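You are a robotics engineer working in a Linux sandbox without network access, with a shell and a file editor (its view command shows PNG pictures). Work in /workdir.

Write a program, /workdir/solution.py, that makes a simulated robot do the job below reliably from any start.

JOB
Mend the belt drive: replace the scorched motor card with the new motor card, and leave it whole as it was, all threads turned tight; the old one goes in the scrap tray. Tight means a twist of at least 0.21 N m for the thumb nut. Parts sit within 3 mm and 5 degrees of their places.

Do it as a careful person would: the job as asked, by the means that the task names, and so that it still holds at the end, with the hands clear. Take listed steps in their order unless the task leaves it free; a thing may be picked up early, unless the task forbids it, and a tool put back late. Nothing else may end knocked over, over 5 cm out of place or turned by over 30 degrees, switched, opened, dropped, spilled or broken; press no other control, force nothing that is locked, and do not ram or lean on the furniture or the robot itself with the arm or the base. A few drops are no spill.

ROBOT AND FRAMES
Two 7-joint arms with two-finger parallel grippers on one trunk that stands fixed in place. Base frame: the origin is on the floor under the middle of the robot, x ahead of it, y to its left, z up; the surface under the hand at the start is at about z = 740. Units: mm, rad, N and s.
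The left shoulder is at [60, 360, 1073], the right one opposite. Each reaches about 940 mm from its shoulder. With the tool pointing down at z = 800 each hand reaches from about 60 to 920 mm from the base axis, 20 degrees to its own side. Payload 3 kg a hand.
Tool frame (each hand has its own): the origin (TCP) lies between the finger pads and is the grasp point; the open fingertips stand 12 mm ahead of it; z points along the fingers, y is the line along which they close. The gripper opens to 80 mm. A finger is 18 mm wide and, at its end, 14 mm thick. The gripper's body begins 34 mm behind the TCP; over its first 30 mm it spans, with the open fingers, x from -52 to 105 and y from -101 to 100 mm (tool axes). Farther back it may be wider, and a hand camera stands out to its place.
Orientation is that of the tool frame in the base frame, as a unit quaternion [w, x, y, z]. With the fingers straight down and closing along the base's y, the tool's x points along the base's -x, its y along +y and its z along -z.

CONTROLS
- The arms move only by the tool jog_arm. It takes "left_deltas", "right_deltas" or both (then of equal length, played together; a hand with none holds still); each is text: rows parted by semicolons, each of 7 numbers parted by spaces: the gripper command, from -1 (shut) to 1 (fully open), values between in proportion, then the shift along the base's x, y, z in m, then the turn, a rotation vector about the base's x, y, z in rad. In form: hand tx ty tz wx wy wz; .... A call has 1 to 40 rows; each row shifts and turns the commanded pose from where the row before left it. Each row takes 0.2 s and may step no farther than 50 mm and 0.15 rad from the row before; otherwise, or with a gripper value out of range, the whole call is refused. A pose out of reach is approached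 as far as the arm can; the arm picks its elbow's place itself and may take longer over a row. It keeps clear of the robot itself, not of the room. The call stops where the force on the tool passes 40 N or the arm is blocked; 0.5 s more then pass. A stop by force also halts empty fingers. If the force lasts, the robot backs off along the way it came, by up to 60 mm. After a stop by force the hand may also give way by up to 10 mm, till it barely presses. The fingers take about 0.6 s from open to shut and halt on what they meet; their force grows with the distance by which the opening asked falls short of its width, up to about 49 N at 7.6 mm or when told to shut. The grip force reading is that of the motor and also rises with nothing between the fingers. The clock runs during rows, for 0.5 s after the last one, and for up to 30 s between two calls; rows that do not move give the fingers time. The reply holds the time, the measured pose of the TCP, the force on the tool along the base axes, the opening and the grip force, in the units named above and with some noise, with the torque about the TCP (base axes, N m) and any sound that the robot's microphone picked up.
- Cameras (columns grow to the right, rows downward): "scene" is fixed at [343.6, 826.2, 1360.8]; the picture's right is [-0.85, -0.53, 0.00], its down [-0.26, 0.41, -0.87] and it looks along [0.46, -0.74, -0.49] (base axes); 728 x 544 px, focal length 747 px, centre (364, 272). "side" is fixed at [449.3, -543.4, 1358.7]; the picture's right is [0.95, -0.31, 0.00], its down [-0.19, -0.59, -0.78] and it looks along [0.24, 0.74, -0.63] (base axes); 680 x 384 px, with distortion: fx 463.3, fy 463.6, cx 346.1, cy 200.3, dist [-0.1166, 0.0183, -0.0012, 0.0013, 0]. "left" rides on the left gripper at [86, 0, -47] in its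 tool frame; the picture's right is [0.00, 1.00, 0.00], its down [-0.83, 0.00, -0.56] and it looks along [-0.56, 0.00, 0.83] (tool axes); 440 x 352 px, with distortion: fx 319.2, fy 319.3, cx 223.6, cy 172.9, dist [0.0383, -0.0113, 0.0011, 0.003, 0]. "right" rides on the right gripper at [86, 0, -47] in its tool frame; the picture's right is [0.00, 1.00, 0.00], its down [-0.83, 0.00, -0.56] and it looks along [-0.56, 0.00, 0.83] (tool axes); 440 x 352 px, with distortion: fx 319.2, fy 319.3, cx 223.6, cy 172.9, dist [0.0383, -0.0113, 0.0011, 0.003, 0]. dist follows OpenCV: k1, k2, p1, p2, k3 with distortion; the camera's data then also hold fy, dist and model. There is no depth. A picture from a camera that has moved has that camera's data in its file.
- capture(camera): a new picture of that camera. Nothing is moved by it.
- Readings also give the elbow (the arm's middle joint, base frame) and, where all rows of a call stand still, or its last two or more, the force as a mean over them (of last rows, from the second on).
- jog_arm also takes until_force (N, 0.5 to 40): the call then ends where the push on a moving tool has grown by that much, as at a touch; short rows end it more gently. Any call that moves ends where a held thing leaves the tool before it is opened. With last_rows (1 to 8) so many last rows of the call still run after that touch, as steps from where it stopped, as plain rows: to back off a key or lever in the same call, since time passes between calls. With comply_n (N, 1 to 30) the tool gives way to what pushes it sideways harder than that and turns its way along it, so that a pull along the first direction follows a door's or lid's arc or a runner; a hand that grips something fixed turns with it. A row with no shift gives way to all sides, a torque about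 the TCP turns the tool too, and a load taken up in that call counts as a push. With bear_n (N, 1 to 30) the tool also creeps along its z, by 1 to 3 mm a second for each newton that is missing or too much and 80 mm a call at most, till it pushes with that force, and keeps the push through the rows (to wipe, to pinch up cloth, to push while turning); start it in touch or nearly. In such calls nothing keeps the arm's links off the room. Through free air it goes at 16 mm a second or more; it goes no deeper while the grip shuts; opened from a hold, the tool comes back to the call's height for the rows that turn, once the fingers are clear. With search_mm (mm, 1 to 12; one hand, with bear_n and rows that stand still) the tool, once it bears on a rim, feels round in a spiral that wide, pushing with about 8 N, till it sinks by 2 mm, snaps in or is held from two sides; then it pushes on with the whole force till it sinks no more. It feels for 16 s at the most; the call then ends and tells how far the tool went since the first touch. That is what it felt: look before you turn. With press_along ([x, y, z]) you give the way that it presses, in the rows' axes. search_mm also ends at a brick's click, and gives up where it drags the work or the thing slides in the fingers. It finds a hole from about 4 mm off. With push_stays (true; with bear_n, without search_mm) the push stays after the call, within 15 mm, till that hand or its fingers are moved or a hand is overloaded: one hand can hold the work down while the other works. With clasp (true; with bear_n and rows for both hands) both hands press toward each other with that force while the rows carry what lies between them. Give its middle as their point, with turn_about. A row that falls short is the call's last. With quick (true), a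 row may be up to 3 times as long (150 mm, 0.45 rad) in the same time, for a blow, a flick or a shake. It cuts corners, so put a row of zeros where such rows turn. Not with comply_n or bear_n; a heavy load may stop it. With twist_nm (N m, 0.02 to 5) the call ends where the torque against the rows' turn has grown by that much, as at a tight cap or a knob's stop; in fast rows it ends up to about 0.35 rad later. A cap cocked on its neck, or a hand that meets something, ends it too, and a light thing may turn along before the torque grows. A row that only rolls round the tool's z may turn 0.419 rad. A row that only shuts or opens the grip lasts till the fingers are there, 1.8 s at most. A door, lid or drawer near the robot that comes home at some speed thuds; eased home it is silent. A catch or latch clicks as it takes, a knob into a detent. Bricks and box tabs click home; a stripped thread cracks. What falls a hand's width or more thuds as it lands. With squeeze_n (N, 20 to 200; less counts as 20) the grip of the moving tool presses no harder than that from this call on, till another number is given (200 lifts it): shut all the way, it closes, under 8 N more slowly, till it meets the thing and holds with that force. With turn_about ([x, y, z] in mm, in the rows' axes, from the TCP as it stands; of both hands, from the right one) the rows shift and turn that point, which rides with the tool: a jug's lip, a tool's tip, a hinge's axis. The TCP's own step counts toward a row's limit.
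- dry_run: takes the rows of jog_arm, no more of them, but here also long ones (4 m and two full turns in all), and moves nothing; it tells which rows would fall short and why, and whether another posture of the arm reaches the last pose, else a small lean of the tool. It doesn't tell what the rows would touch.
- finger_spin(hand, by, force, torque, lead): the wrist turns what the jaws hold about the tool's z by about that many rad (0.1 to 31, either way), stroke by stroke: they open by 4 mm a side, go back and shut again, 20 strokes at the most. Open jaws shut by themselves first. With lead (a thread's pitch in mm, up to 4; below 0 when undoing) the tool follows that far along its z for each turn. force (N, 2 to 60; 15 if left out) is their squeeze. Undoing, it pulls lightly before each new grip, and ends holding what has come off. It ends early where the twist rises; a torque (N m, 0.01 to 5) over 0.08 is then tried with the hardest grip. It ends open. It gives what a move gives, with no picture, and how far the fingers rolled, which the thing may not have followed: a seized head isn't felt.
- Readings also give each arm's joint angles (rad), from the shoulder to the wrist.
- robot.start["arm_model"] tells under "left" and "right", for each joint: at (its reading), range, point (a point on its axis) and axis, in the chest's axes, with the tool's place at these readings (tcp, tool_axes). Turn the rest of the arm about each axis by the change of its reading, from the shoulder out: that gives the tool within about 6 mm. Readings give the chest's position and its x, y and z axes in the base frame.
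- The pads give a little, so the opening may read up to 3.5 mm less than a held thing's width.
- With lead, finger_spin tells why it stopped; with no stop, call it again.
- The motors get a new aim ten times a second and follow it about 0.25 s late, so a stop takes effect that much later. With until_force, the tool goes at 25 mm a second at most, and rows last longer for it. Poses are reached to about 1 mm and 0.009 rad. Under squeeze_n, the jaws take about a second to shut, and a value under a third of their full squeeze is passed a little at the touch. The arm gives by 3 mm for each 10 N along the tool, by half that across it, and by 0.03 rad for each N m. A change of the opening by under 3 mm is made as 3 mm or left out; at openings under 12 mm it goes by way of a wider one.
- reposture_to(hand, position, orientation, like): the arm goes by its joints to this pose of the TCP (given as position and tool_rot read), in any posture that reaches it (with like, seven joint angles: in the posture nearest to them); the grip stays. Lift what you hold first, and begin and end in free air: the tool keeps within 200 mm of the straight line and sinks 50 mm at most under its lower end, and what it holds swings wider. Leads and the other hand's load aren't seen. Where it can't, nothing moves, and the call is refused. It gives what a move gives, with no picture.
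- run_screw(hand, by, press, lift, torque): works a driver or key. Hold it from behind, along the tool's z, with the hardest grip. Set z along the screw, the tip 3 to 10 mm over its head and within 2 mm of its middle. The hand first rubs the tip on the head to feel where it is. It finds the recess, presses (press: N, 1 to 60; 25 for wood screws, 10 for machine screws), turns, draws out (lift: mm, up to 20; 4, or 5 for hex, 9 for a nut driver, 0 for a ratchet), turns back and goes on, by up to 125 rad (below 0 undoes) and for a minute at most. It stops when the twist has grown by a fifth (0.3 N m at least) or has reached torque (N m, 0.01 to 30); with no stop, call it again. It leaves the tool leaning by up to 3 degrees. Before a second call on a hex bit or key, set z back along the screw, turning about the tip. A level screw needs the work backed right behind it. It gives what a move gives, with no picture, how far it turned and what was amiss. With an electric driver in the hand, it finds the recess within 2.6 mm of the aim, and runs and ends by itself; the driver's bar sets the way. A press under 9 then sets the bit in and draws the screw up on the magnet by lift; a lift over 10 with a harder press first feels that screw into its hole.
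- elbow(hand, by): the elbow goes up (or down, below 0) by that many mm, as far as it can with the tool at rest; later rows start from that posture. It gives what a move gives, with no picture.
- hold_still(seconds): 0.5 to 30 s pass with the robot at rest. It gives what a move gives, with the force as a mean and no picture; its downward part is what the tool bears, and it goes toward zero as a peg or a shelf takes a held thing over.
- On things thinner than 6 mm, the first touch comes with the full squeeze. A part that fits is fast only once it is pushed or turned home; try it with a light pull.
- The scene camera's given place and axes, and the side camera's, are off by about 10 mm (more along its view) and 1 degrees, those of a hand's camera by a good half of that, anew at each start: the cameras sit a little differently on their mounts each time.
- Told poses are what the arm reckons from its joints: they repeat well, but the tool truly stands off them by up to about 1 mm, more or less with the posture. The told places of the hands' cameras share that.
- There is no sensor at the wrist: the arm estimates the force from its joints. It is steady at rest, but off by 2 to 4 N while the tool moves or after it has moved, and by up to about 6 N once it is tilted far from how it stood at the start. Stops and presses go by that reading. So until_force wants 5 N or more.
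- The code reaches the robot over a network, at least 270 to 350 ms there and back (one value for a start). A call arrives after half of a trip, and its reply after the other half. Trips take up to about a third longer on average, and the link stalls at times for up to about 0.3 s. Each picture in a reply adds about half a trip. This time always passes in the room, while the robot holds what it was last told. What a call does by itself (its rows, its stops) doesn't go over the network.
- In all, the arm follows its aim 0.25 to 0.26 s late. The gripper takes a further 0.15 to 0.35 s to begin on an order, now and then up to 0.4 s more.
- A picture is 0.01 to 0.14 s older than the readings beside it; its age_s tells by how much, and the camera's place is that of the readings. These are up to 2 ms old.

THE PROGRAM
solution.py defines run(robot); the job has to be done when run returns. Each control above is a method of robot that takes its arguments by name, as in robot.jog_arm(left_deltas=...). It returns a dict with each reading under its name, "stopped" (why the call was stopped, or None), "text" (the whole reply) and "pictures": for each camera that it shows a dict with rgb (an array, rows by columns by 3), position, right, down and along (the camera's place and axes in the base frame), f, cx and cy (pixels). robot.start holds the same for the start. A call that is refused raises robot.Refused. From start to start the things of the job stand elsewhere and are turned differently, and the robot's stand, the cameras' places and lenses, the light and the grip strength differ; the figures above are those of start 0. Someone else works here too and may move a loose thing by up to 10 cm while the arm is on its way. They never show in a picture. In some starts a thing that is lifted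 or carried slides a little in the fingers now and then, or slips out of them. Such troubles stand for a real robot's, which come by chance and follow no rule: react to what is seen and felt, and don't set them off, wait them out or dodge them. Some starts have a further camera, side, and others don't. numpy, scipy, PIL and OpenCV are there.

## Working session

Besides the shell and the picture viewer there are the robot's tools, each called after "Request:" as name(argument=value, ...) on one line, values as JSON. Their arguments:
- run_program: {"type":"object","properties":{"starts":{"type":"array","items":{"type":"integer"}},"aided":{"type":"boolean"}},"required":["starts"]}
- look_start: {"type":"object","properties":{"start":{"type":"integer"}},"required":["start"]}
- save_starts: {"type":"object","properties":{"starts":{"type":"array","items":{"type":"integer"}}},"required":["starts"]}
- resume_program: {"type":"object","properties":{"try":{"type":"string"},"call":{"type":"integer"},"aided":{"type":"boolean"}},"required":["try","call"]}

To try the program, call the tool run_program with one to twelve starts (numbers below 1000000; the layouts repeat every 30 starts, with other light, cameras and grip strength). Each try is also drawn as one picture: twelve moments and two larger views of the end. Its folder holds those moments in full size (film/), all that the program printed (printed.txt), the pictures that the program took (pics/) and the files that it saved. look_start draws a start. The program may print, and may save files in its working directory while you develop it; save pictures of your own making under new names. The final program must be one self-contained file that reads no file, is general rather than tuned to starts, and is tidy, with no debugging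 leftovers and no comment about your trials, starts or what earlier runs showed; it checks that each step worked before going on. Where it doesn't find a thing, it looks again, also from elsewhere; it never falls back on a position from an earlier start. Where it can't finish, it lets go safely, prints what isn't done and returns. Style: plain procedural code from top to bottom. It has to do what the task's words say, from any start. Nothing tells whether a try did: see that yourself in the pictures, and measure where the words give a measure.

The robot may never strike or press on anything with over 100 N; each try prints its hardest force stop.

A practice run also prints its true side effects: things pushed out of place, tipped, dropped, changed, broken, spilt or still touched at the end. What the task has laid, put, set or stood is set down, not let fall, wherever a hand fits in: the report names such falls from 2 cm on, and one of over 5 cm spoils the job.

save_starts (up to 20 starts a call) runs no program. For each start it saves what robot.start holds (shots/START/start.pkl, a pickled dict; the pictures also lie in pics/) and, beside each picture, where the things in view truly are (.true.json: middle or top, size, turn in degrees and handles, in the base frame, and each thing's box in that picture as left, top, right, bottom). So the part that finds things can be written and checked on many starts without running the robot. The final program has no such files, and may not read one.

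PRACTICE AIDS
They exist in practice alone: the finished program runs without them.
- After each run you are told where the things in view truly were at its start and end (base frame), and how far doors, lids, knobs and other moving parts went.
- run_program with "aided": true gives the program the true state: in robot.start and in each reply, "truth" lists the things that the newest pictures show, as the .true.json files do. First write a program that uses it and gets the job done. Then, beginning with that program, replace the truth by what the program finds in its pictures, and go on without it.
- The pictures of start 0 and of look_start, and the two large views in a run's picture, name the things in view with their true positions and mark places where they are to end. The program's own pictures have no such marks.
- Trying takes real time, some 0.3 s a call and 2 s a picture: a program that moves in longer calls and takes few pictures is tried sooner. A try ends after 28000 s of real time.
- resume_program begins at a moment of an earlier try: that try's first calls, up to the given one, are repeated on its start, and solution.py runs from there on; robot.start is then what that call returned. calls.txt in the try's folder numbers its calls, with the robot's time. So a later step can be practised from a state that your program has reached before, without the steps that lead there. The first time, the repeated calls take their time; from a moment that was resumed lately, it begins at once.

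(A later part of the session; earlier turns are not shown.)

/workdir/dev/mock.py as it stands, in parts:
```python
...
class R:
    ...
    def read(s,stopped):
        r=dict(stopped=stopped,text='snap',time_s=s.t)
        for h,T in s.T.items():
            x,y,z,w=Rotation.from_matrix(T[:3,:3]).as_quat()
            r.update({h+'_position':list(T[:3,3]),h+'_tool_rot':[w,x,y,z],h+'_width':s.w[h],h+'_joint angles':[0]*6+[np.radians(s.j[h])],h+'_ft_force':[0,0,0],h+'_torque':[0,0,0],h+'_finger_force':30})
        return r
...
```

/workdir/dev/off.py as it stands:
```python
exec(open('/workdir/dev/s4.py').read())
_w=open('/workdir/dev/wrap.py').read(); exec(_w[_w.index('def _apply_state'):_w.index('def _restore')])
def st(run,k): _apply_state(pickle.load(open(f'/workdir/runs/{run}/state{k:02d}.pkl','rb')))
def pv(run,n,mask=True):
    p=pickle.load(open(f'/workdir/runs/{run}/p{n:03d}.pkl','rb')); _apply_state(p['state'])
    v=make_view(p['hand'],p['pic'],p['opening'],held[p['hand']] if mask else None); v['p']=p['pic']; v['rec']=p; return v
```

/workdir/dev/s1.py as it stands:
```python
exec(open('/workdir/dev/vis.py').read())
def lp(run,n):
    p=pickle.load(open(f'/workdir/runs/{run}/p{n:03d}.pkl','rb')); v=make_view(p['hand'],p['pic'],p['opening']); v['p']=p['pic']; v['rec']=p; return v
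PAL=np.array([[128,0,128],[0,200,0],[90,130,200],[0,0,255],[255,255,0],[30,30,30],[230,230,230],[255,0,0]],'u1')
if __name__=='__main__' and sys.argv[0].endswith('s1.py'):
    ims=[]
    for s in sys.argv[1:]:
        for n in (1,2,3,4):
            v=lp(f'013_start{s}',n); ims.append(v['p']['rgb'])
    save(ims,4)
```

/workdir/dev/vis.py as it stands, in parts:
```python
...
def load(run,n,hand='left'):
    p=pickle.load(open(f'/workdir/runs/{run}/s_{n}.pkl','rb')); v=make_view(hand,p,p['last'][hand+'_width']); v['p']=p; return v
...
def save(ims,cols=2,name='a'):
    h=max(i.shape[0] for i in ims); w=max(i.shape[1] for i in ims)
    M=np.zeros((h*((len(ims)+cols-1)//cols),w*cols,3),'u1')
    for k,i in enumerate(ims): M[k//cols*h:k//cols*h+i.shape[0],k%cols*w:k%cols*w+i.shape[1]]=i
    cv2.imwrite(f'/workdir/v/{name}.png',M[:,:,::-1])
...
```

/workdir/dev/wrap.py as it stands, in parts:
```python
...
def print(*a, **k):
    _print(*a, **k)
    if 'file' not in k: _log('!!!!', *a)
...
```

```bash
cd /workdir && awk '/STEP 9 /,0' runs/016_start59/log.txt | cut -c1-220 | head -150
```

```text
==== STEP 9 park card comb t=434 call=174
#175 439/1088 l go<travel<travel [400.4, 519.6, 1099.7] y0 l0 e 0.4 -0.4 -0.3|0.2 0.1 0.1 F -1 0 -0 Tz 0.12 w 69.8 0.0 j-26 
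#176 445/1096 r go<travel<inspect [651.5, 61.8, 927.7] y180 l22 e -0.2 -0.4 -0.5|-0.0 -0.1 -0.2 F -1 -0 -0 Tz 0.2 w 79.6 0.0 j-108 
#177 PIC 27 right inspect<reach_for<pick
   recognise drive True (671.1 19.5 740.0|-90.7 0.0 0.0) edge 0.72 like 0.58 share 0.89
     TRUE drive chassis [672.0, 20.0, 810.0] -91.0 0 [740.0, 881.0]
#178 448/1101 r go<reach_for<pick [652.1, 62.0, 882.9] y180 l22 e -0.2 0.5 0.9|-0.1 -0.0 0.5 F 0 1 0 Tz 0.08 w 22.2 0.1 j-105 
#179 450/1103 r go<settle<reach_for [652.2, 62.1, 843.7] y179 l22 e -0.1 0.6 -0.3|0.2 0.3 0.1 F -0 0 1 Tz 0.12 w 22.2 0.0 j-103 
#180 452/1107 r feel<reach_for<pick [653.2, 61.0, 825.4] y179 l22 e 1.0 -1.1 3.4|0.1 0.1 -0.1 F -0 0 1 Tz 0.32 w 21.8 0.2 j-102 ['stopped in row 6 (right hand): FORCE, as far along as t']
#181 453/1110 r set_jaws<grasp<pick [652.9, 61.4, 825.5] y179 l22 e -0.3 0.4 0.1|-0.3 -0.4 -0.1 F -1 -0 1 Tz 0.31 w 13.3 36.1 j-101 
   took card comb (671.3 61.3 804.0|-90.7 0.0 0.0) [-1.84  0.    3.03  0.    0.    0.  ]
#182 455/1115 r feel<pick<park [652.6, 61.3, 840.4] y179 l22 e -0.3 -0.1 -0.1|0.0 -0.0 -0.0 F -1 -1 -3 Tz 0.13 w 13.3 35.8 j-102 
#183 464/1133 r go<travel<lower [644.1, -176.8, 928.7] y-79 l21 e 0.1 9.6 0.5|-1.3 -4.8 10.0 F 0 2 -0 Tz 0.2 w 13.3 36.1 j75 
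#184 466/1136 r go<travel<lower [643.7, -186.6, 928.6] y-90 l22 e -0.3 -0.2 0.4|-0.4 0.1 -0.1 F -1 2 -0 Tz 0.07 w 13.3 36.1 j84 
#185 PIC 28 right measure_grasp<lower<park
   grasp card comb [-0.63  0.23  3.71  0.03 -2.35 -0.28] ['1.00', '1.00'] (643.9 -167.7 906.0|0.2 0.0 -2.7)
     TRUE card comb [644.0, -167.0, 915.0] 0.0 2 [904.0, 926.0]
#186 468/1143 r go<settle<lower [644.2, -188.3, 771.5] y-90 l24 e 0.4 -0.3 -0.1|0.1 0.2 -0.2 F -0 1 0 Tz 0.15 w 13.3 36.4 j74 
#187 470/1146 r go<settle<lower [643.1, -187.4, 771.6] y-90 l24 e -0.7 0.6 -0.0|-0.1 -0.1 -0.1 F -1 0 0 Tz 0.26 w 13.3 35.3 j74 
#188 471/1148 r go<settle<lower [644.6, -188.3, 772.1] y-90 l25 e 0.8 -0.3 0.5|0.2 0.1 -0.2 F -0 -1 -1 Tz 0.22 w 13.3 36.0 j73 
#189 472/1151 r go<settle<lower [642.7, -187.9, 771.3] y-90 l24 e -1.1 0.1 -0.3|-0.2 -0.3 0.4 F -0 1 -1 Tz 0.34 w 13.3 35.9 j73 
#190 474/1155 r feel<lower<park [642.9, -187.7, 766.4] y-90 l24 e 0.2 0.2 6.8|-0.0 0.0 -0.0 F -0 1 -1 Tz 0.24 w 13.3 36.4 j73 ['stopped in row 4 (right hand): FORCE, as far along as t']
#191 475/1157 r go<lower<park [644.2, -188.5, 771.5] y-90 l24 e 0.4 -0.5 -0.1|0.1 0.2 -0.2 F -1 0 -2 Tz 0.15 w 13.3 35.7 j73 
#192 PIC 29 right measure_grasp<lower<park
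   grasp card comb [-0.5   0.29  3.57  0.02 -7.14 -0.32] ['1.00', '1.00'] (644.5 -170.0 748.6|-0.1 0.2 -4.6)
     TRUE card comb [644.0, -169.0, 758.0] 0.0 4 [745.0, 770.0]
#193 476/1161 r go<settle<lower [644.4, -188.1, 771.8] y-90 l29 e 0.7 0.2 0.4|0.1 0.2 0.0 F -1 -0 -0 Tz -0.04 w 13.3 35.7 j68 
#194 478/1164 r go<settle<lower [643.5, -187.9, 771.4] y-90 l29 e -0.2 0.4 0.0|-0.3 -0.2 -0.1 F -0 -0 1 Tz 0.14 w 13.3 35.8 j68 
#195 479/1166 r go<settle<lower [643.9, -188.7, 771.1] y-90 l30 e 0.2 -0.4 -0.3|0.5 -0.2 -0.1 F -1 1 1 Tz 0.2 w 13.3 36.1 j67 
#196 480/1169 r go<settle<lower [643.9, -188.1, 772.1] y-90 l29 e 0.2 0.2 0.7|0.0 0.1 0.0 F -1 1 1 Tz 0.22 w 13.3 35.8 j68 
#197 482/1173 r feel<lower<park [644.0, -188.4, 762.5] y-90 l29 e 0.1 -0.3 3.1|-0.0 0.0 -0.1 F -1 1 0 Tz 0.13 w 13.3 36.1 j67 ['stopped in row 4 (right hand): FORCE, as far along as t']
#198 483/1175 r set_jaws<let_go<park [643.1, -187.7, 762.5] y-90 l29 e -0.9 0.7 0.0|0.0 0.0 0.0 F -1 1 -0 Tz 0.12 w 22.2 0.0 j67 
#199 485/1177 r go<let_go<park [643.4, -188.0, 802.6] y-90 l29 e 0.3 -0.3 0.1|0.0 0.0 -0.0 F -2 1 -1 Tz 0.05 w 22.2 0.0 j70 
==== STEP 10 park card comb t=485 call=199
#200 486/1179 r go<travel<inspect [643.1, -188.0, 928.5] y-90 l29 e -0.3 0.0 0.3|0.0 0.0 -0.0 F -0 0 -0 Tz -0.04 w 22.2 0.1 j77 
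#201 496/1193 r go<travel<inspect [651.6, -23.1, 927.2] y180 l22 e 0.0 -0.8 -1.0|-0.0 0.3 0.4 F -0 -0 -0 Tz 0.22 w 80.0 0.1 j-112 
#202 PIC 30 right inspect<reach_for<pick
   recognise drive True (670.9 19.4 740.0|-90.7 0.0 0.0) edge 0.66 like 0.49 share 0.81
     TRUE drive chassis [672.0, 20.0, 810.0] -91.0 0 [740.0, 881.0]
#203 499/1197 r go<reach_for<pick [650.5, -21.6, 882.2] y179 l22 e -0.3 0.6 0.2|-0.1 0.3 -0.4 F -0 -1 -0 Tz 0.08 w 21.4 0.1 j-107 
#204 500/1200 r go<settle<reach_for [651.2, -22.2, 843.8] y179 l22 e 0.4 0.0 -0.2|0.2 -0.4 0.2 F -1 0 1 Tz 0.3 w 21.4 0.0 j-103 
#205 502/1203 r feel<reach_for<pick [651.7, -20.4, 825.6] y179 l22 e 0.5 1.8 3.6|-0.0 -0.0 0.0 F 2 2 1 Tz 0.28 w 21.4 0.0 j-101 ['stopped in row 6 (right hand): FORCE, as far along as t']
#206 504/1207 r set_jaws<grasp<pick [650.8, -22.1, 825.0] y180 l22 e -0.9 -1.7 -0.6|-0.0 -0.0 0.1 F -0 0 0 Tz 0.23 w 13.3 35.8 j-101 
   took card comb (669.8 -22.5 804.0|-90.8 0.0 0.0) [-1.27  0.    2.85  0.    0.    0.  ]
#207 506/1211 r feel<pick<park [650.8, -22.5, 840.4] y179 l22 e 0.0 -0.4 0.4|0.0 0.0 -0.1 F -1 -0 -2 Tz -0.15 w 13.3 36.3 j-103 
#208 515/1229 r go<travel<lower [644.1, -340.4, 927.9] y-79 l21 e 0.1 14.5 -0.3|-1.0 -4.9 10.1 F -1 1 -1 Tz 0.03 w 13.3 35.7 j60 
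#209 516/1232 r go<travel<lower [644.8, -354.6, 929.0] y-90 l22 e 0.8 0.3 0.8|0.0 -0.0 0.1 F -0 1 -1 Tz 0.19 w 13.3 36.3 j69 
#210 PIC 31 right measure_grasp<lower<park
   grasp card comb [-0.93  0.18  3.44  0.04 -0.87  0.19] ['0.90', '0.92'] (645.0 -335.4 907.2|-0.1 0.1 -0.9)
     TRUE card comb [645.0, -335.0, 917.0] 0.0 1 [907.0, 927.0]
#211 519/1239 r go<settle<lower [643.4, -355.3, 771.4] y-90 l23 e -0.4 0.2 -0.1|0.1 -0.3 -0.4 F 0 1 0 Tz 0.17 w 13.3 36.0 j62 
#212 520/1242 r go<settle<lower [643.6, -355.5, 771.0] y-90 l23 e -0.2 -0.0 -0.5|-0.4 0.2 0.3 F -0 0 1 Tz 0.19 w 13.3 36.0 j62 
#213 522/1245 r go<settle<lower [643.8, -355.1, 772.0] y-90 l23 e -0.0 0.4 0.5|0.3 0.1 -0.2 F -1 -1 0 Tz 0.14 w 13.3 36.4 j62 
#214 524/1250 r feel<lower<park [644.3, -356.1, 761.1] y-90 l23 e 0.5 -1.0 1.6|-0.0 -0.0 0.1 F 0 -1 0 Tz 0.11 w 13.3 35.8 j61 ['stopped in row 4 (right hand): FORCE, as far along as t']
#215 525/1253 r set_jaws<let_go<park [644.3, -356.1, 761.1] y-90 l23 e 0.0 0.0 0.0|0.0 0.0 0.0 F 0 -1 0 Tz 0.08 w 22.2 0.1 j61 
#216 527/1255 r go<let_go<park [643.6, -355.7, 801.2] y-90 l23 e -0.7 0.4 0.1|-0.1 -0.1 -0.1 F -1 0 -2 Tz 0.03 w 22.2 0.1 j63 
==== STEP 11 scrap_old_card  t=527 call=216
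#217 529/1258 r go<travel<inspect [643.8, -356.2, 930.1] y-90 l23 e 0.2 -0.5 0.5|0.1 0.1 0.0 F -0 2 -2 Tz 0.01 w 22.2 0.2 j68 
#218 536/1266 r go<travel<inspect [671.2, 19.8, 928.6] y89 l10 e 0.3 0.4 -1.0|0.0 0.2 -0.0 F 1 -1 -1 Tz 0.23 w 79.6 0.0 j-41 
#219 PIC 32 right inspect<reach_for<pick
   recognise drive True (670.9 19.6 740.0|-90.8 0.0 0.0) edge 0.67 like 0.57 share 1.00
     TRUE drive chassis [672.0, 20.0, 810.0] -91.0 0 [740.0, 881.0]
#220 539/1270 r go<reach_for<pick [670.3, 19.8, 882.7] y89 l10 e -0.4 0.6 0.7|0.0 0.2 0.2 F 0 -0 1 Tz 0.26 w 20.3 0.1 j-40 
#221 540/1272 r go<settle<reach_for [671.0, 19.0, 843.7] y89 l10 e 0.3 -0.2 -0.3|0.0 -0.1 0.1 F 0 -0 -0 Tz 0.17 w 20.3 0.0 j-38 
#222 542/1276 r feel<reach_for<pick [671.1, 19.0, 823.0] y89 l10 e 0.1 0.0 1.0|0.0 0.0 0.0 F 0 -0 4 Tz 0.15 w 20.3 0.0 j-38 
#223 544/1279 r set_jaws<grasp<pick [671.3, 19.1, 822.6] y89 l10 e 0.2 0.1 -0.4|0.1 0.1 -0.0 F 1 -0 4 Tz 0.19 w 9.4 36.0 j-38 
   took scorched card (670.7 19.2 755.0|-90.8 0.0 0.0) [-0.07  0.    0.6   0.    0.    0.  ]
#224 548/1290 r feel<pick<scrap_old_card [671.0, 18.0, 903.6] y89 l10 e -0.3 -1.1 -1.0|-0.1 -0.1 0.0 F -1 -0 -4 Tz 0.05 w 9.4 35.8 j-40 ['heard: pop']
#225 552/1299 r go<travel<inspect [743.1, -239.4, 982.7] y10 l10 e -0.3 0.3 -0.2|-0.3 -0.0 -0.2 F -0 1 -2 Tz 0.07 w 9.4 36.3 j7 
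#226 PIC 33 right inspect<look_over<scrap_old_card
   recognise scrap tray True (801.4 -217.5 740.0|-128.4 0.0 0.0) edge 0.76 like 0.95 share 0.77
     TRUE scrap [803.0, -217.0, 744.0] -129.0 None None
     TRUE scrap tray [803.0, -217.0, 752.0] -129.0 0 [740.0, 765.0]
#227 PIC 34 right measure_grasp<scrap_old_card
   grasp scorched card [-0.4   0.2   0.96  0.57 -0.56 -0.18] ['0.82', '0.74'] (744.1 -240.0 914.7|-169.9 0.5 0.8)
     TRUE scorched motor card [744.0, -239.0, 952.0] -170.0 1 [915.0, 988.0]
#228 557/1310 r go<travel<scrap_old_card [804.9, -219.8, 835.7] y49 l26 e 0.2 0.7 -0.0|0.5 -0.0 -0.1 F -0 0 0 Tz 0.27 w 9.4 36.1 j-8 
#229 559/1316 r feel<scrap_old_card [805.3, -220.2, 805.3] y49 l26 e 0.4 -0.4 1.6|-0.2 -0.1 -0.1 F 0 0 2 Tz 0.12 w 9.4 35.9 j-7 
#230 564/1324 r scrap_old_card [804.7, -219.8, 804.0] y49 l26 e -0.6 0.4 -1.3|-0.1 0.1 -0.0 F 0 -0 -0 Tz 0.15 w 80.0 0.0 j-6 
#231 566/1327 r go<scrap_old_card [799.4, -208.4, 832.0] y49 l26 e 0.3 0.0 -0.2|-0.1 0.1 -0.0 F -0 -2 -2 Tz 0.13 w 80.0 0.0 j-6 
#232 570/1331 r go<travel<inspect [767.2, -224.5, 937.6] y11 l10 e -0.3 -0.5 0.2|0.3 -0.1 -0.1 F 0 -0 -2 Tz 0.12 w 80.0 0.1 j7 
#233 PIC 35 right inspect<look_over<scrap_old_card
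   recognise scrap tray True (801.7 -217.6 740.0|-128.5 0.0 0.0) edge 0.80 like 0.50 share 1.00
     TRUE scrap [803.0, -217.0, 744.0] -129.0 None None
     TRUE scrap tray [803.0, -217.0, 752.0] -129.0 0 [740.0, 765.0]
==== STEP 12 fit_new_card  t=570 call=233
#234 574/1337 r go<travel<travel [399.9, -519.7, 1100.3] y0 l1 e -0.1 0.3 0.3|0.2 -0.5 0.3 F -0 -0 -2 Tz 0.06 w 80.0 0.0 j-28 
#235 578/1343 l go<travel<inspect [670.8, 20.1, 929.6] y-91 l10 e -0.1 0.5 -0.0|0.2 -0.1 -0.1 F -1 0 0 Tz 0.09 w 80.0 0.1 j-45 
#236 PIC 36 left inspect<bring_in<fit_new_card
   recognise drive True (671.2 20.3 740.0|-90.3 0.0 0.0) edge 0.65 like 0.61 share 0.99
     TRUE drive chassis [672.0, 20.0, 810.0] -91.0 0 [740.0, 881.0]
#237 581/1348 l go<travel<inspect [833.9, 249.1, 930.6] y-111 l10 e -0.6 -0.3 1.0|-0.2 0.4 0.1 F -1 1 -0 Tz 0.04 w 80.0 0.1 j-89 
#238 PIC 37 left inspect<reach_for<pick
   recognise card holder False (834.5 249.4 740.0|-111.2 0.0 0.0) edge 0.43 like 0.77 share 1.00
     TRUE card holder [834.0, 250.0, 752.0] -110.0 0 [740.0, 764.0]
#239 586/1355 l go<travel<find [772.2, 258.9, 1026.4] y-8 l10 e 0.4 0.5 -1.0|0.4 -0.3 -0.2 F 0 -0 0 Tz 0.14 w 80.0 0.0 j5 
#240 PIC 38 left find<inspect<reach_for
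   seek card holder True (835.4 248.9 740.0|-109.6 0.0 0.0)
#241 590/1362 l go<travel<inspect [835.0, 247.8, 929.7] y-109 l10 e -0.4 -1.1 0.1|0.5 0.2 0.4 F -2 1 0 Tz 0.07 w 80.0 0.0 j-87 
#242 PIC 39 left inspect<reach_for<pick
   recognise card holder False (835.4 248.9 740.0|-109.6 0.0 0.0) edge 0.44 like 0.81 share 1.00
     TRUE card holder [834.0, 250.0, 752.0] -110.0 0 [740.0, 764.0]
#243 594/1370 l go<travel<find [772.9, 258.1, 1027.1] y-8 l10 e 0.1 0.3 -0.3|0.3 -0.1 -0.0 F -1 -2 1 Tz 0.12 w 80.0 0.1 j4 
#244 PIC 40 left find<inspect<reach_for
   seek card holder True (834.5 248.9 740.0|-108.6 0.0 0.0)
#245 599/1376 l go<travel<inspect [834.9, 249.4, 930.1] y-109 l10 e 0.4 0.5 0.5|-0.1 0.3 -0.2 F -3 -0 1 Tz 0.22 w 80.0 0.0 j-87 
#246 PIC 41 left inspect<reach_for<pick
   recognise card holder False (834.5 248.9 740.0|-108.6 0.0 0.0) edge 0.45 like 0.77 share 1.00
     TRUE card holder [834.0, 250.0, 752.0] -110.0 0 [740.0, 764.0]
#247 604/1382 l go<travel<find [771.6, 257.7, 1027.1] y-8 l10 e -0.2 -0.2 -0.3|0.3 -0.1 0.1 F -2 2 1 Tz 0.23 w 80.0 0.0 j4 
#248 PIC 42 left find<inspect<reach_for
   seek card holder True (834.4 248.8 740.0|-108.6 0.0 0.0)
#249 608/1390 l go<travel<inspect [834.4, 248.7, 930.0] y-109 l10 e 0.0 -0.1 0.4|0.5 0.2 -0.2 F -2 0 -3 Tz 0.06 w 80.0 0.1 j-87 
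#250 PIC 43 left inspect<reach_for<pick
   recognise card holder True (834.7 249.7 740.0|-109.0 0.0 0.0) edge 0.50 like 0.81 share 1.00
     TRUE card holder [834.0, 250.0, 752.0] -110.0 0 [740.0, 764.0]
#251 611/1394 l go<reach_for<pick [834.8, 250.1, 870.7] y-109 l10 e 0.2 0.9 -1.3|-0.1 0.0 0.3 F -1 -0 0 Tz 0.11 w 19.9 0.1 j-86 
#252 613/1396 l go<settle<reach_for [833.8, 248.5, 835.6] y-109 l10 e -0.8 -0.7 1.6|-0.4 0.0 -0.2 F -2 1 -0 Tz 0.01 w 19.9 0.1 j-85 
#253 614/1398 l go<settle<reach_for [835.3, 248.7, 833.5] y-109 l10 e 0.7 -0.5 -0.5|0.2 -0.1 -0.2 F -0 -0 -0 Tz -0.01 w 19.9 0.1 j-85 
#254 616/1400 l go<settle<reach_for [834.1, 249.1, 833.9] y-109 l10 e -0.5 -0.1 -0.1|0.2 -0.1 -0.2 F -0 0 -0 Tz 0.03 w 19.9 0.1 j-85 
#255 618/1403 l feel<reach_for<pick [834.3, 249.4, 811.8] y-109 l10 e 0.2 0.3 -0.2|0.0 -0.0 -0.0 F -0 -0 -1 Tz 0.11 w 19.9 0.1 j-85 
#256 619/1407 l set_jaws<grasp<pick [834.3, 249.5, 812.0] y-109 l10 e 0.0 0.1 0.2|-0.2 0.3 0.3 F -2 -0 -1 Tz -0.02 w 9.4 36.3 j-85 
   took new card (834.6 249.2 745.0|-109.0 0.0 0.0) [-0.15  0.   -0.03  0.    0.    0.  ]
#257 624/1417 l feel<pick<bring_in [834.1, 249.9, 893.5] y-109 l10 e -0.2 0.4 -0.5|-0.1 -0.1 -0.0 F -1 0 -1 Tz 0.1 w 9.4 36.2 j-87 
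#258 628/1425 l go<travel<lower [671.9, 19.8, 972.6] y-90 l10 e 0.7 -0.6 0.6|0.4 0.2 -0.2 F -1 -0 0 Tz 0.06 w 9.4 36.3 j-47 
#259 PIC 44 left measure_grasp<lower<bring_in
   grasp new card [-0.55  0.19  0.2   0.59 -0.02 -0.47] ['0.73', '0.57'] (671.3 19.7 905.3|-89.9 0.4 -0.7)
     TRUE motor card [672.0, 20.0, 942.0] -91.0 1 [905.0, 979.0]
     TRUE scorched motor card [817.0, -230.0, 747.0] -126.0 86 [740.0, 755.0]
#260 630/1431 l go<settle<lower [671.5, 21.5, 904.4] y-90 l10 e 0.4 0.7 0.1|-0.4 0.0 0.5 F -3 0 -1 Tz 0.01 w 9.4 36.3 j-44 
#261 631/1433 l go<settle<lower [670.5, 20.4, 904.7] y-91 l10 e -0.6 -0.4 0.4|0.0 -0.4 -0.1 F -2 1 -2 Tz 0.11 w 9.4 36.1 j-44 
#262 632/1436 l go<settle<lower [671.3, 20.6, 903.7] y-91 l10 e 0.2 -0.2 -0.6|-0.0 0.3 -0.1 F -1 -0 -0 Tz 0.0 w 9.4 36.1 j-44 
#263 637/1447 l feel<lower<bring_in [671.6, 20.6, 827.1] y-91 l10 e 0.3 0.0 3.5|-0.0 0.0 -0.0 F -0 -1 0 Tz 0.07 w 9.4 36.2 j-42 ['stopped in row 18 (left hand): FORCE, as far along as t']
#264 638/1450 l set_jaws<let_go<fit_new_card [671.1, 21.3, 827.3] y-91 l10 e -0.5 0.7 0.2|0.0 0.0 0.0 F -1 -1 1 Tz 0.02 w 19.5 0.1 j-42 
#265 640/1453 l go<let_go<fit_new_card [671.0, 20.9, 867.5] y-91 l10 e -0.1 -0.4 0.2|-0.0 0.0 -0.0 F -1 0 -1 Tz 0.08 w 19.5 0.1 j-43 
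#266 641/1454 l go<travel<fit_new_card [671.0, 21.5, 930.0] y-91 l10 e 0.0 0.6 -0.0|-0.1 0.1 0.0 F 0 2 -2 Tz 0.09 w 19.5 0.0 j-45 
#267 644/1457 l go<travel<fit_new_card [671.1, 19.4, 859.1] y-90 l0 e -0.1 -0.9 -0.3|0.3 -0.0 0.3 F -2 2 -1 Tz 0.02 w 0.0 28.2 j-47 
#268 648/1465 l feel<fit_new_card [671.8, 19.3, 839.3] y-90 l0 e 0.7 -0.1 15.9|-0.2 -0.3 -0.0 F -1 2 0 Tz 0.16 w 0.0 28.6 j-46 ['heard: snap', 'stopped in row 18 (left hand): FORCE, as far along as t']
#269 650/1468 l go<fit_new_card [670.6, 20.6, 878.5] y-90 l0 e -0.6 0.3 -0.9|-0.2 0.0 -0.2 F -1 0 2 Tz 0.11 w 0.0 28.3 j-48 
#270 652/1470 l go<travel<inspect [670.4, 20.6, 930.4] y-91 l0 e -0.2 0.0 0.4|0.2 0.2 -0.2 F -3 0 -2 Tz 0.03 w 0.0 27.9 j-49 
#271 654/1473 l go<travel<inspect [671.4, 20.3, 929.4] y-90 l10 e 0.2 0.0 -0.2|-0.2 -0.2 0.2 F -1 0 0 Tz 0.0 w 79.6 0.1 j-45 
#272 PIC 45 left inspect<check_seated<fit_new_card
   recognise drive True (671.1 20.4 740.0|-90.3 0.0 0.0) edge 0.67 like 0.57 share 0.99
     TRUE drive chassis [672.0, 20.0, 810.0] -91.0 0 [740.0, 881.0]
   seated new card True [-0.03 -0.75  0.07 -0.85 -0.1  -0.07] 0.70
     TRUE motor card [672.0, 20.0, 791.0] -91.0 0 [755.0, 827.0]
     TRUE scorched motor card [817.0, -230.0, 747.0] -126.0 86 [740.0, 755.0]
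==== STEP 13 refit card comb t=654 call=272
#273 659/1482 l go<travel<travel [399.7, 520.0, 1100.0] y-0 l0 e -0.3 0.0 0.0|-0.1 0.1 -0.2 F 1 0 0 Tz 0.07 w 79.6 0.0 j-26 
#274 665/1490 r go<travel<inspect [651.8, -22.1, 928.3] y180 l22 e -0.1 -0.6 0.1|-0.0 -0.3 -0.1 F -1 -2 -0 Tz 0.17 w 80.0 0.0 j-120 
```

View /workdir/start0/pics/000_scene.png

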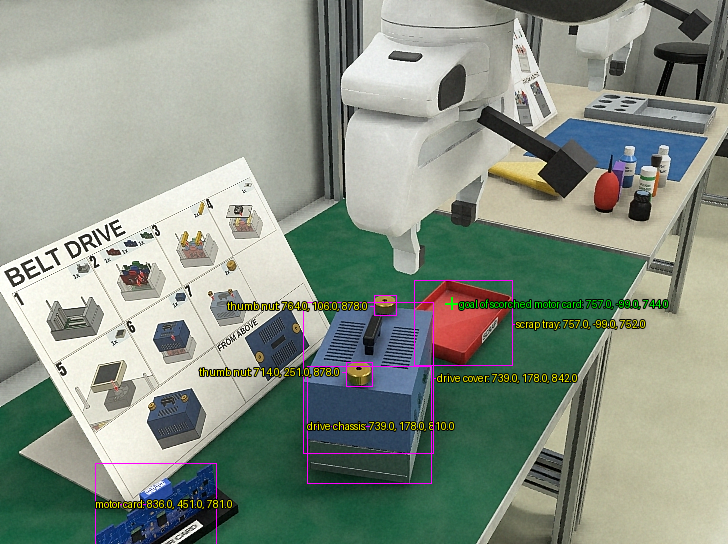

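```bash
cd /workdir && cat dev/s3.py dev/s2.py 2>/dev/null | head -60; cat > /tmp/a.py <<'E'
exec(open('/workdir/dev/off.py').read())
ims=[]
for run,n in (('016_start0',31),('016_start0',36),('016_start0',47),('016_start41',33),('016_start59',34),('016_start59',44)):
    v=pv(run,n,False); ims.append(v['p']['rgb'].copy())
save(ims,3)
E
python /tmp/a.py
```

```text
exec(open('/workdir/dev/s1.py').read())
Mc=model(CLOSED); Mh=model(HOLDER+shifted(CARD,z=5)); Mt=model(TRAY)
def tr(s):
    T={}
    for f in glob.glob(f'/workdir/shots/{s%30}/pics/*.true.json'):
        for t in json.load(open(f))['things']: T[t['name']]=t
    return T
def err(T,t,per=180):
    c=t.get('centre',t.get('top')); return '%5.1f %5.1f %5.1f'%(T[0,3]-c[0],T[1,3]-c[1],wrap(yaw_of(T)-t['yaw'],per)) if T is not None else 'None'
def seek(views,M,cols,z,area,per=180):
    best=None,-1
    for v in views:
        for p in blobs(v,cols,z,area)[:2]:
            T,q=search(v,M,[frame(p[0],p[1],TABLE,a) for a in range(-180,-180+per,15)],40)
            if q>best[1]: best=T,q
    return best
if sys.argv[0].endswith('s3.py'):
  for s in (31,32,33,34,35,37,38,41,42,51,52,59):
    run=f'013_start{s}'; t=tr(s)
    for h in SIDE: mount_error[h]=np.eye(4); calibrated[h]=False
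    V=[lp(run,n) for n in (1,2,3,4)]
    t0=time.time()
    D,q=seek(V,Mc,[STEEL],840,9000); t1=time.time()
    H,qh=seek(V,Mh,[BLUE],780,1500)
    Y,qt=seek(V,Mt,[RED],752,6000)
    print(s,'drive',err(D,t['drive chassis']),'%.2f'%q,'| holder',err(H,t['motor card']),'%.2f'%qh,'| tray',err(Y,t['scrap']),'%.2f'%qt,'%.1fs'%(t1-t0))
    C=[lp(run,n) for n in (5,6,7)]
    Ps=[]
    for v in C:
        P,q=search(v,Mc,[D],30); P,q2=fit_free([v],Mc,P); Ps.append(P); print('   %.2f %.2f'%(q,q2),end='')
    D2,q=calibrate(C,Mc,Ps); h=C[0]['hand']; calibrated[h]=True
    print('  cal',h,show(mount_error[h]),'%.2f'%q,err(D2,t['drive chassis']),'z%.2f'%D2[2,3])
    if h=='left':
        for n in (8,9):
            try: v=lp(run,n)
            except: continue
            if v['hand']=='left':
                H2,q=search(v,Mh,[H],30); print('      holder',err(H2,t['motor card']),'%.2f'%q,end='')
        print()
exec(open('/workdir/dev/s1.py').read())
ims=[]
for s in (31,32,33,34,35,37,38,41,42,51,52,59):
    for n in (3,8):
        v=lp(f'013_start{s}',n); ims+= [cv2.resize(v['p']['rgb'],None,fx=.66,fy=.66,interpolation=cv2.INTER_AREA),cv2.resize(PAL[v['colours']],None,fx=.66,fy=.66,interpolation=cv2.INTER_NEAREST)]
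save(ims,8)
```

View /workdir/v/a.png

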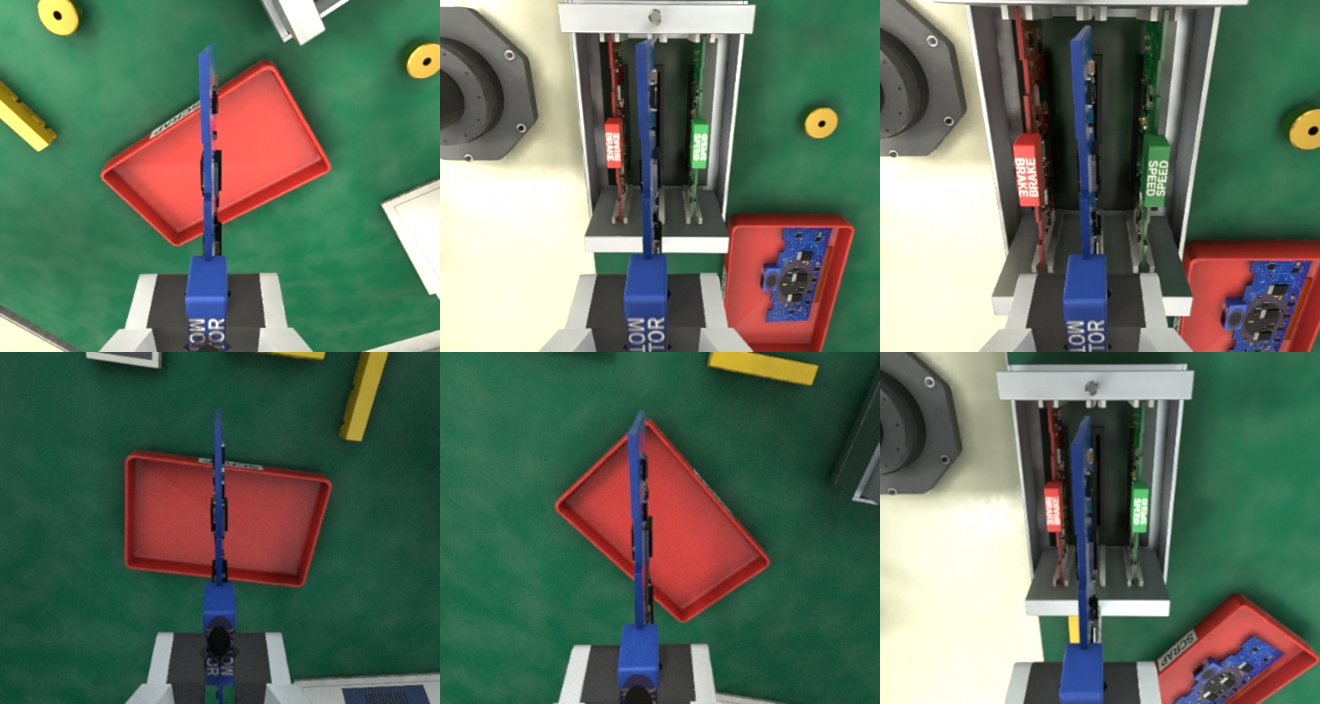

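```bash
cd /workdir && sed -n '1,12p;270,290p' runs/016_start59/calls.txt | cut -c1-260; awk '/STEP 13 /,0' runs/016_start59/log.txt | cut -c1-250 | grep -v TRUE | grep -n -i "joint\|short" | head; cat runs/016_start41/printed.txt; awk '/STEP 11 /,0' runs/016_start41/log.txt | cut -c1-220 | head -32
```

```text
1 2.3 s jog_arm
2 4.1 s jog_arm
3 4.5 s capture
4 7.3 s jog_arm
5 8.7 s jog_arm
6 9.0 s capture
7 12.4 s jog_arm
8 12.7 s capture
9 16.1 s jog_arm
10 16.4 s capture
11 20.4 s jog_arm
12 20.7 s capture
270 651.6 s jog_arm
271 654.0 s jog_arm
272 654.4 s capture
273 658.7 s jog_arm
274 664.8 s jog_arm
275 665.1 s capture
276 670.7 s jog_arm
277 671.0 s capture
278 674.4 s jog_arm
279 674.7 s capture
280 679.8 s jog_arm
281 680.2 s capture
282 684.5 s jog_arm
283 688.1 s jog_arm
284 688.5 s capture
285 693.2 s jog_arm
286 693.5 s capture
287 696.5 s jog_arm
288 700.5 s jog_arm
289 700.8 s capture
290 705.2 s jog_arm
91:#334 803/1717 r go<travel<find [665.1, -40.5, 1059.6] y82 l9 e -8.1 2.4 0.4|0.6 -0.1 -10.2 F -0 -0 -2 Tz 0.01 w 80.0 0.1 j-25 ['right hand out of reach, approached as far as the arm can: row 9 (row 9: joint 1 at its end (1 is at the shoulder); short 
93:!!!! Trying again: the right arm fell short.
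103:#342 820/1743 r go<travel<find [671.7, -41.1, 1058.8] y87 l10 e 56.4 -91.3 -0.4|-0.2 -0.7 115.4 F -0 -1 -1 Tz 0.06 w 80.0 0.0 j-30 ['right hand out of reach, approached as far as the arm can: row 2 (row 2: joint 1 at its end (1 is at the shoulder); s
105:!!!! Trying again: the right arm fell short.
112:#348 836/1764 r go<travel<find [664.8, -39.6, 1060.1] y82 l9 e -8.4 3.3 0.9|0.7 -0.5 -10.0 F -1 0 -2 Tz -0.02 w 80.0 0.0 j-24 ['right hand out of reach, approached as far as the arm can: row 9 (row 9: joint 1 at its end (1 is at the shoulder); short 
114:!!!! Giving up: the right arm fell short. Not done: refit the card comb; refit the card comb; refit the fan plate; refit the air filter; refit the cover; refit the thumb nut; refit the thumb nut; put the card holder back; put the drive back.
Trying again: the fingers did not get round the card comb.
Trying again: the fingers did not get round the card comb.
Trying again: the scorched card slipped out of the fingers.
Trying again: the scorched card cannot be made out.
Trying again: the scorched card cannot be made out.
Trying again: the scorched card cannot be made out.
Giving up: the scorched card cannot be made out. Not done: put the scorched card in the tray; fit the new card; refit the card comb; refit the card comb; refit the fan plate; refit the air filter; refit the cover; refit the thumb nut; refit the thumb nut; put the card holder back; put the drive back.
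sim 640 real 1437 calls 284 pics 65
==== STEP 11 scrap_old_card  t=504 call=206
#207 506/1213 r go<travel<inspect [644.3, -271.8, 929.2] y-90 l24 e 0.0 0.4 -0.4|0.1 0.1 0.0 F 0 -2 -3 Tz 0.07 w 22.0 0.1 j71 
#208 513/1222 r go<travel<inspect [680.1, 42.3, 929.9] y90 l10 e -0.1 0.1 0.3|-0.1 0.1 0.2 F 0 -0 0 Tz 0.24 w 79.5 0.1 j-45 
#209 PIC 31 right inspect<reach_for<pick
   recognise drive True (680.0 42.4 740.0|-90.6 0.0 0.0) edge 0.71 like 0.56 share 1.00
     TRUE drive chassis [680.0, 42.0, 810.0] -91.0 0 [740.0, 881.0]
#210 516/1226 r go<reach_for<pick [680.4, 41.8, 882.5] y89 l10 e 0.4 -0.1 0.5|0.0 -0.1 -0.1 F 1 -0 -0 Tz 0.13 w 20.0 0.1 j-44 
#211 517/1228 r go<settle<reach_for [679.3, 42.3, 843.4] y89 l10 e -0.7 0.4 -0.6|0.0 -0.1 -0.1 F -2 -1 0 Tz 0.19 w 20.0 0.1 j-43 
#212 519/1232 r feel<reach_for<pick [680.2, 41.6, 823.4] y89 l10 e 0.9 -0.7 1.4|0.1 0.1 -0.0 F -0 -1 1 Tz 0.16 w 20.0 0.0 j-43 
#213 521/1235 r set_jaws<grasp<pick [679.7, 41.8, 823.2] y89 l10 e -0.5 0.2 -0.2|0.0 0.0 0.0 F -0 -1 2 Tz 0.15 w 9.2 45.6 j-43 
   took scorched card (680.0 41.9 755.0|-90.4 0.0 0.0) [-0.23  0.    1.18  0.    0.    0.  ]
#214 525/1246 r feel<pick<scrap_old_card [679.2, 41.5, 904.0] y89 l10 e -0.5 -0.3 -1.2|0.0 0.0 0.0 F 0 -0 -1 Tz 0.0 w 8.5 45.0 j-44 ['heard: pop']
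#215 530/1256 r go<travel<inspect [752.8, -279.3, 983.1] y7 l10 e 0.1 0.3 0.2|0.0 -0.1 0.2 F -2 -0 -1 Tz 0.08 w 8.5 45.2 j1 
#216 PIC 32 right inspect<look_over<scrap_old_card
   recognise scrap tray True (805.1 -273.0 740.0|-90.6 0.0 0.0) edge 0.80 like 0.94 share 0.88
     TRUE scrap [805.0, -273.0, 744.0] -91.0 None None
     TRUE scrap tray [805.0, -273.0, 752.0] -91.0 0 [740.0, 765.0]
#217 PIC 33 right measure_grasp<scrap_old_card
   grasp scorched card [-2.    0.32  1.96  0.67 -0.35  0.11] ['0.70', '0.70'] (755.0 -279.5 913.8|-173.2 0.5 0.7)
     TRUE scorched motor card [753.0, -280.0, 935.0] -173.0 1 [899.0, 972.0]
#218 533/1264 r go<travel<scrap_old_card [784.4, -277.1, 978.8] y52 l11 e -24.7 -2.4 141.9|13.9 9.1 -34.2 F -0 -2 -0 Tz 0.11 w 0.0 34.4 j-35 ['stopped in row 8 (right hand): the held thing left the tool; the commanded po
!!!! Trying again: the scorched card slipped out of the fingers.
#219 536/1268 r go<travel<inspect [803.4, -274.6, 929.4] y54 l10 e -0.5 -0.1 -0.2|0.1 0.2 0.1 F -2 -1 -2 Tz 0.3 w 80.0 0.0 j-41 
#220 PIC 34 right inspect<reach_for<pick
   recognise scorched card False (803.9 -274.5 740.0|-126.3 0.0 0.0) edge 0.39 like 0.43 share 1.00
     TRUE scorched motor card [804.0, -254.0, 747.0] -117.0 86 [740.0, 755.0]
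#221 538/1272 r go<travel<find [740.9, -281.7, 1025.0] y6 l10 e -0.1 0.1 0.1|-0.0 -0.1 -0.1 F 0 0 -1 Tz -0.07 w 80.0 0.1 j1 
#222 PIC 35 right find<inspect<reach_for
   seek scorched card True (797.1 -252.6 740.0|-126.8 0.0 0.0)
#223 542/1277 r go<travel<inspect [797.6, -253.2, 929.8] y53 l10 e 0.5 -0.6 0.2|-0.2 0.1 -0.1 F -2 1 -0 Tz 0.11 w 80.0 0.2 j-38 
#224 PIC 36 right inspect<reach_for<pick
   recognise scorched card False (797.1 -252.6 740.0|-126.8 0.0 0.0) edge 0.33 like 0.37 share 1.00
```

```bash
cd /workdir && python - <<'E'
import pickle,numpy as np
np.set_printoptions(precision=3,suppress=True)
s=pickle.load(open('shots/0/start.pkl','rb'))
print(s.keys())
m=s['arm_model']['right']
print(m)
E
cat dev/s1.py
```

```text
dict_keys(['stopped', 'text', 'time_s', 'left_position', 'left_tool_rot', 'left_ft_force', 'left_torque', 'left_width', 'left_finger_force', 'left_joint angles', 'left_elbow', 'right_position', 'right_tool_rot', 'right_ft_force', 'right_torque', 'right_width', 'right_finger_force', 'right_joint angles', 'right_elbow', 'chest position', 'chest axes', 'pictures', 'arm_model'])
{'at': [0.29548, 0.011, 0.07592, 1.86471, -0.00262, 1.26554, 0.37263], 'range': [[-2.86234, 2.86234], [-1.72788, 1.72788], [-2.86234, 2.86234], [0.10472, 3.03687], [-2.86234, 2.86234], [-0.57596, 3.12414], [-3.64774, 2.07694]], 'point': [[60.0, -360.0, 0.0], [60.0, -360.0, 0.0], [63.3, -359.0, 316.0], [140.2, -329.1, 315.1], [504.6, -187.1, 278.5], [504.6, -187.1, 278.5], [586.6, -155.3, 171.6]], 'axis': [[0.0, 0.0, 1.0], [-0.2911, 0.9567, 0.0], [0.0104, 0.0032, 0.9999], [-0.3629, 0.9318, 0.0008], [0.8888, 0.3464, -0.3001], [-0.3637, 0.9315, -0.0017], [0.001, -0.0015, -1.0]], 'slides': [False, False, False, False, False, False, False], 'tcp': [586.7, -155.4, 71.6], 'tool_axes':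 [[-1.0, 0.0004, -0.001], [0.0004, 1.0, -0.0015], [0.001, -0.0015, -1.0]]}
exec(open('/workdir/dev/vis.py').read())
def lp(run,n):
    p=pickle.load(open(f'/workdir/runs/{run}/p{n:03d}.pkl','rb')); v=make_view(p['hand'],p['pic'],p['opening']); v['p']=p['pic']; v['rec']=p; return v
PAL=np.array([[128,0,128],[0,200,0],[90,130,200],[0,0,255],[255,255,0],[30,30,30],[230,230,230],[255,0,0]],'u1')
if __name__=='__main__' and sys.argv[0].endswith('s1.py'):
    ims=[]
    for s in sys.argv[1:]:
        for n in (1,2,3,4):
            v=lp(f'013_start{s}',n); ims.append(v['p']['rgb'])
    save(ims,4)
```

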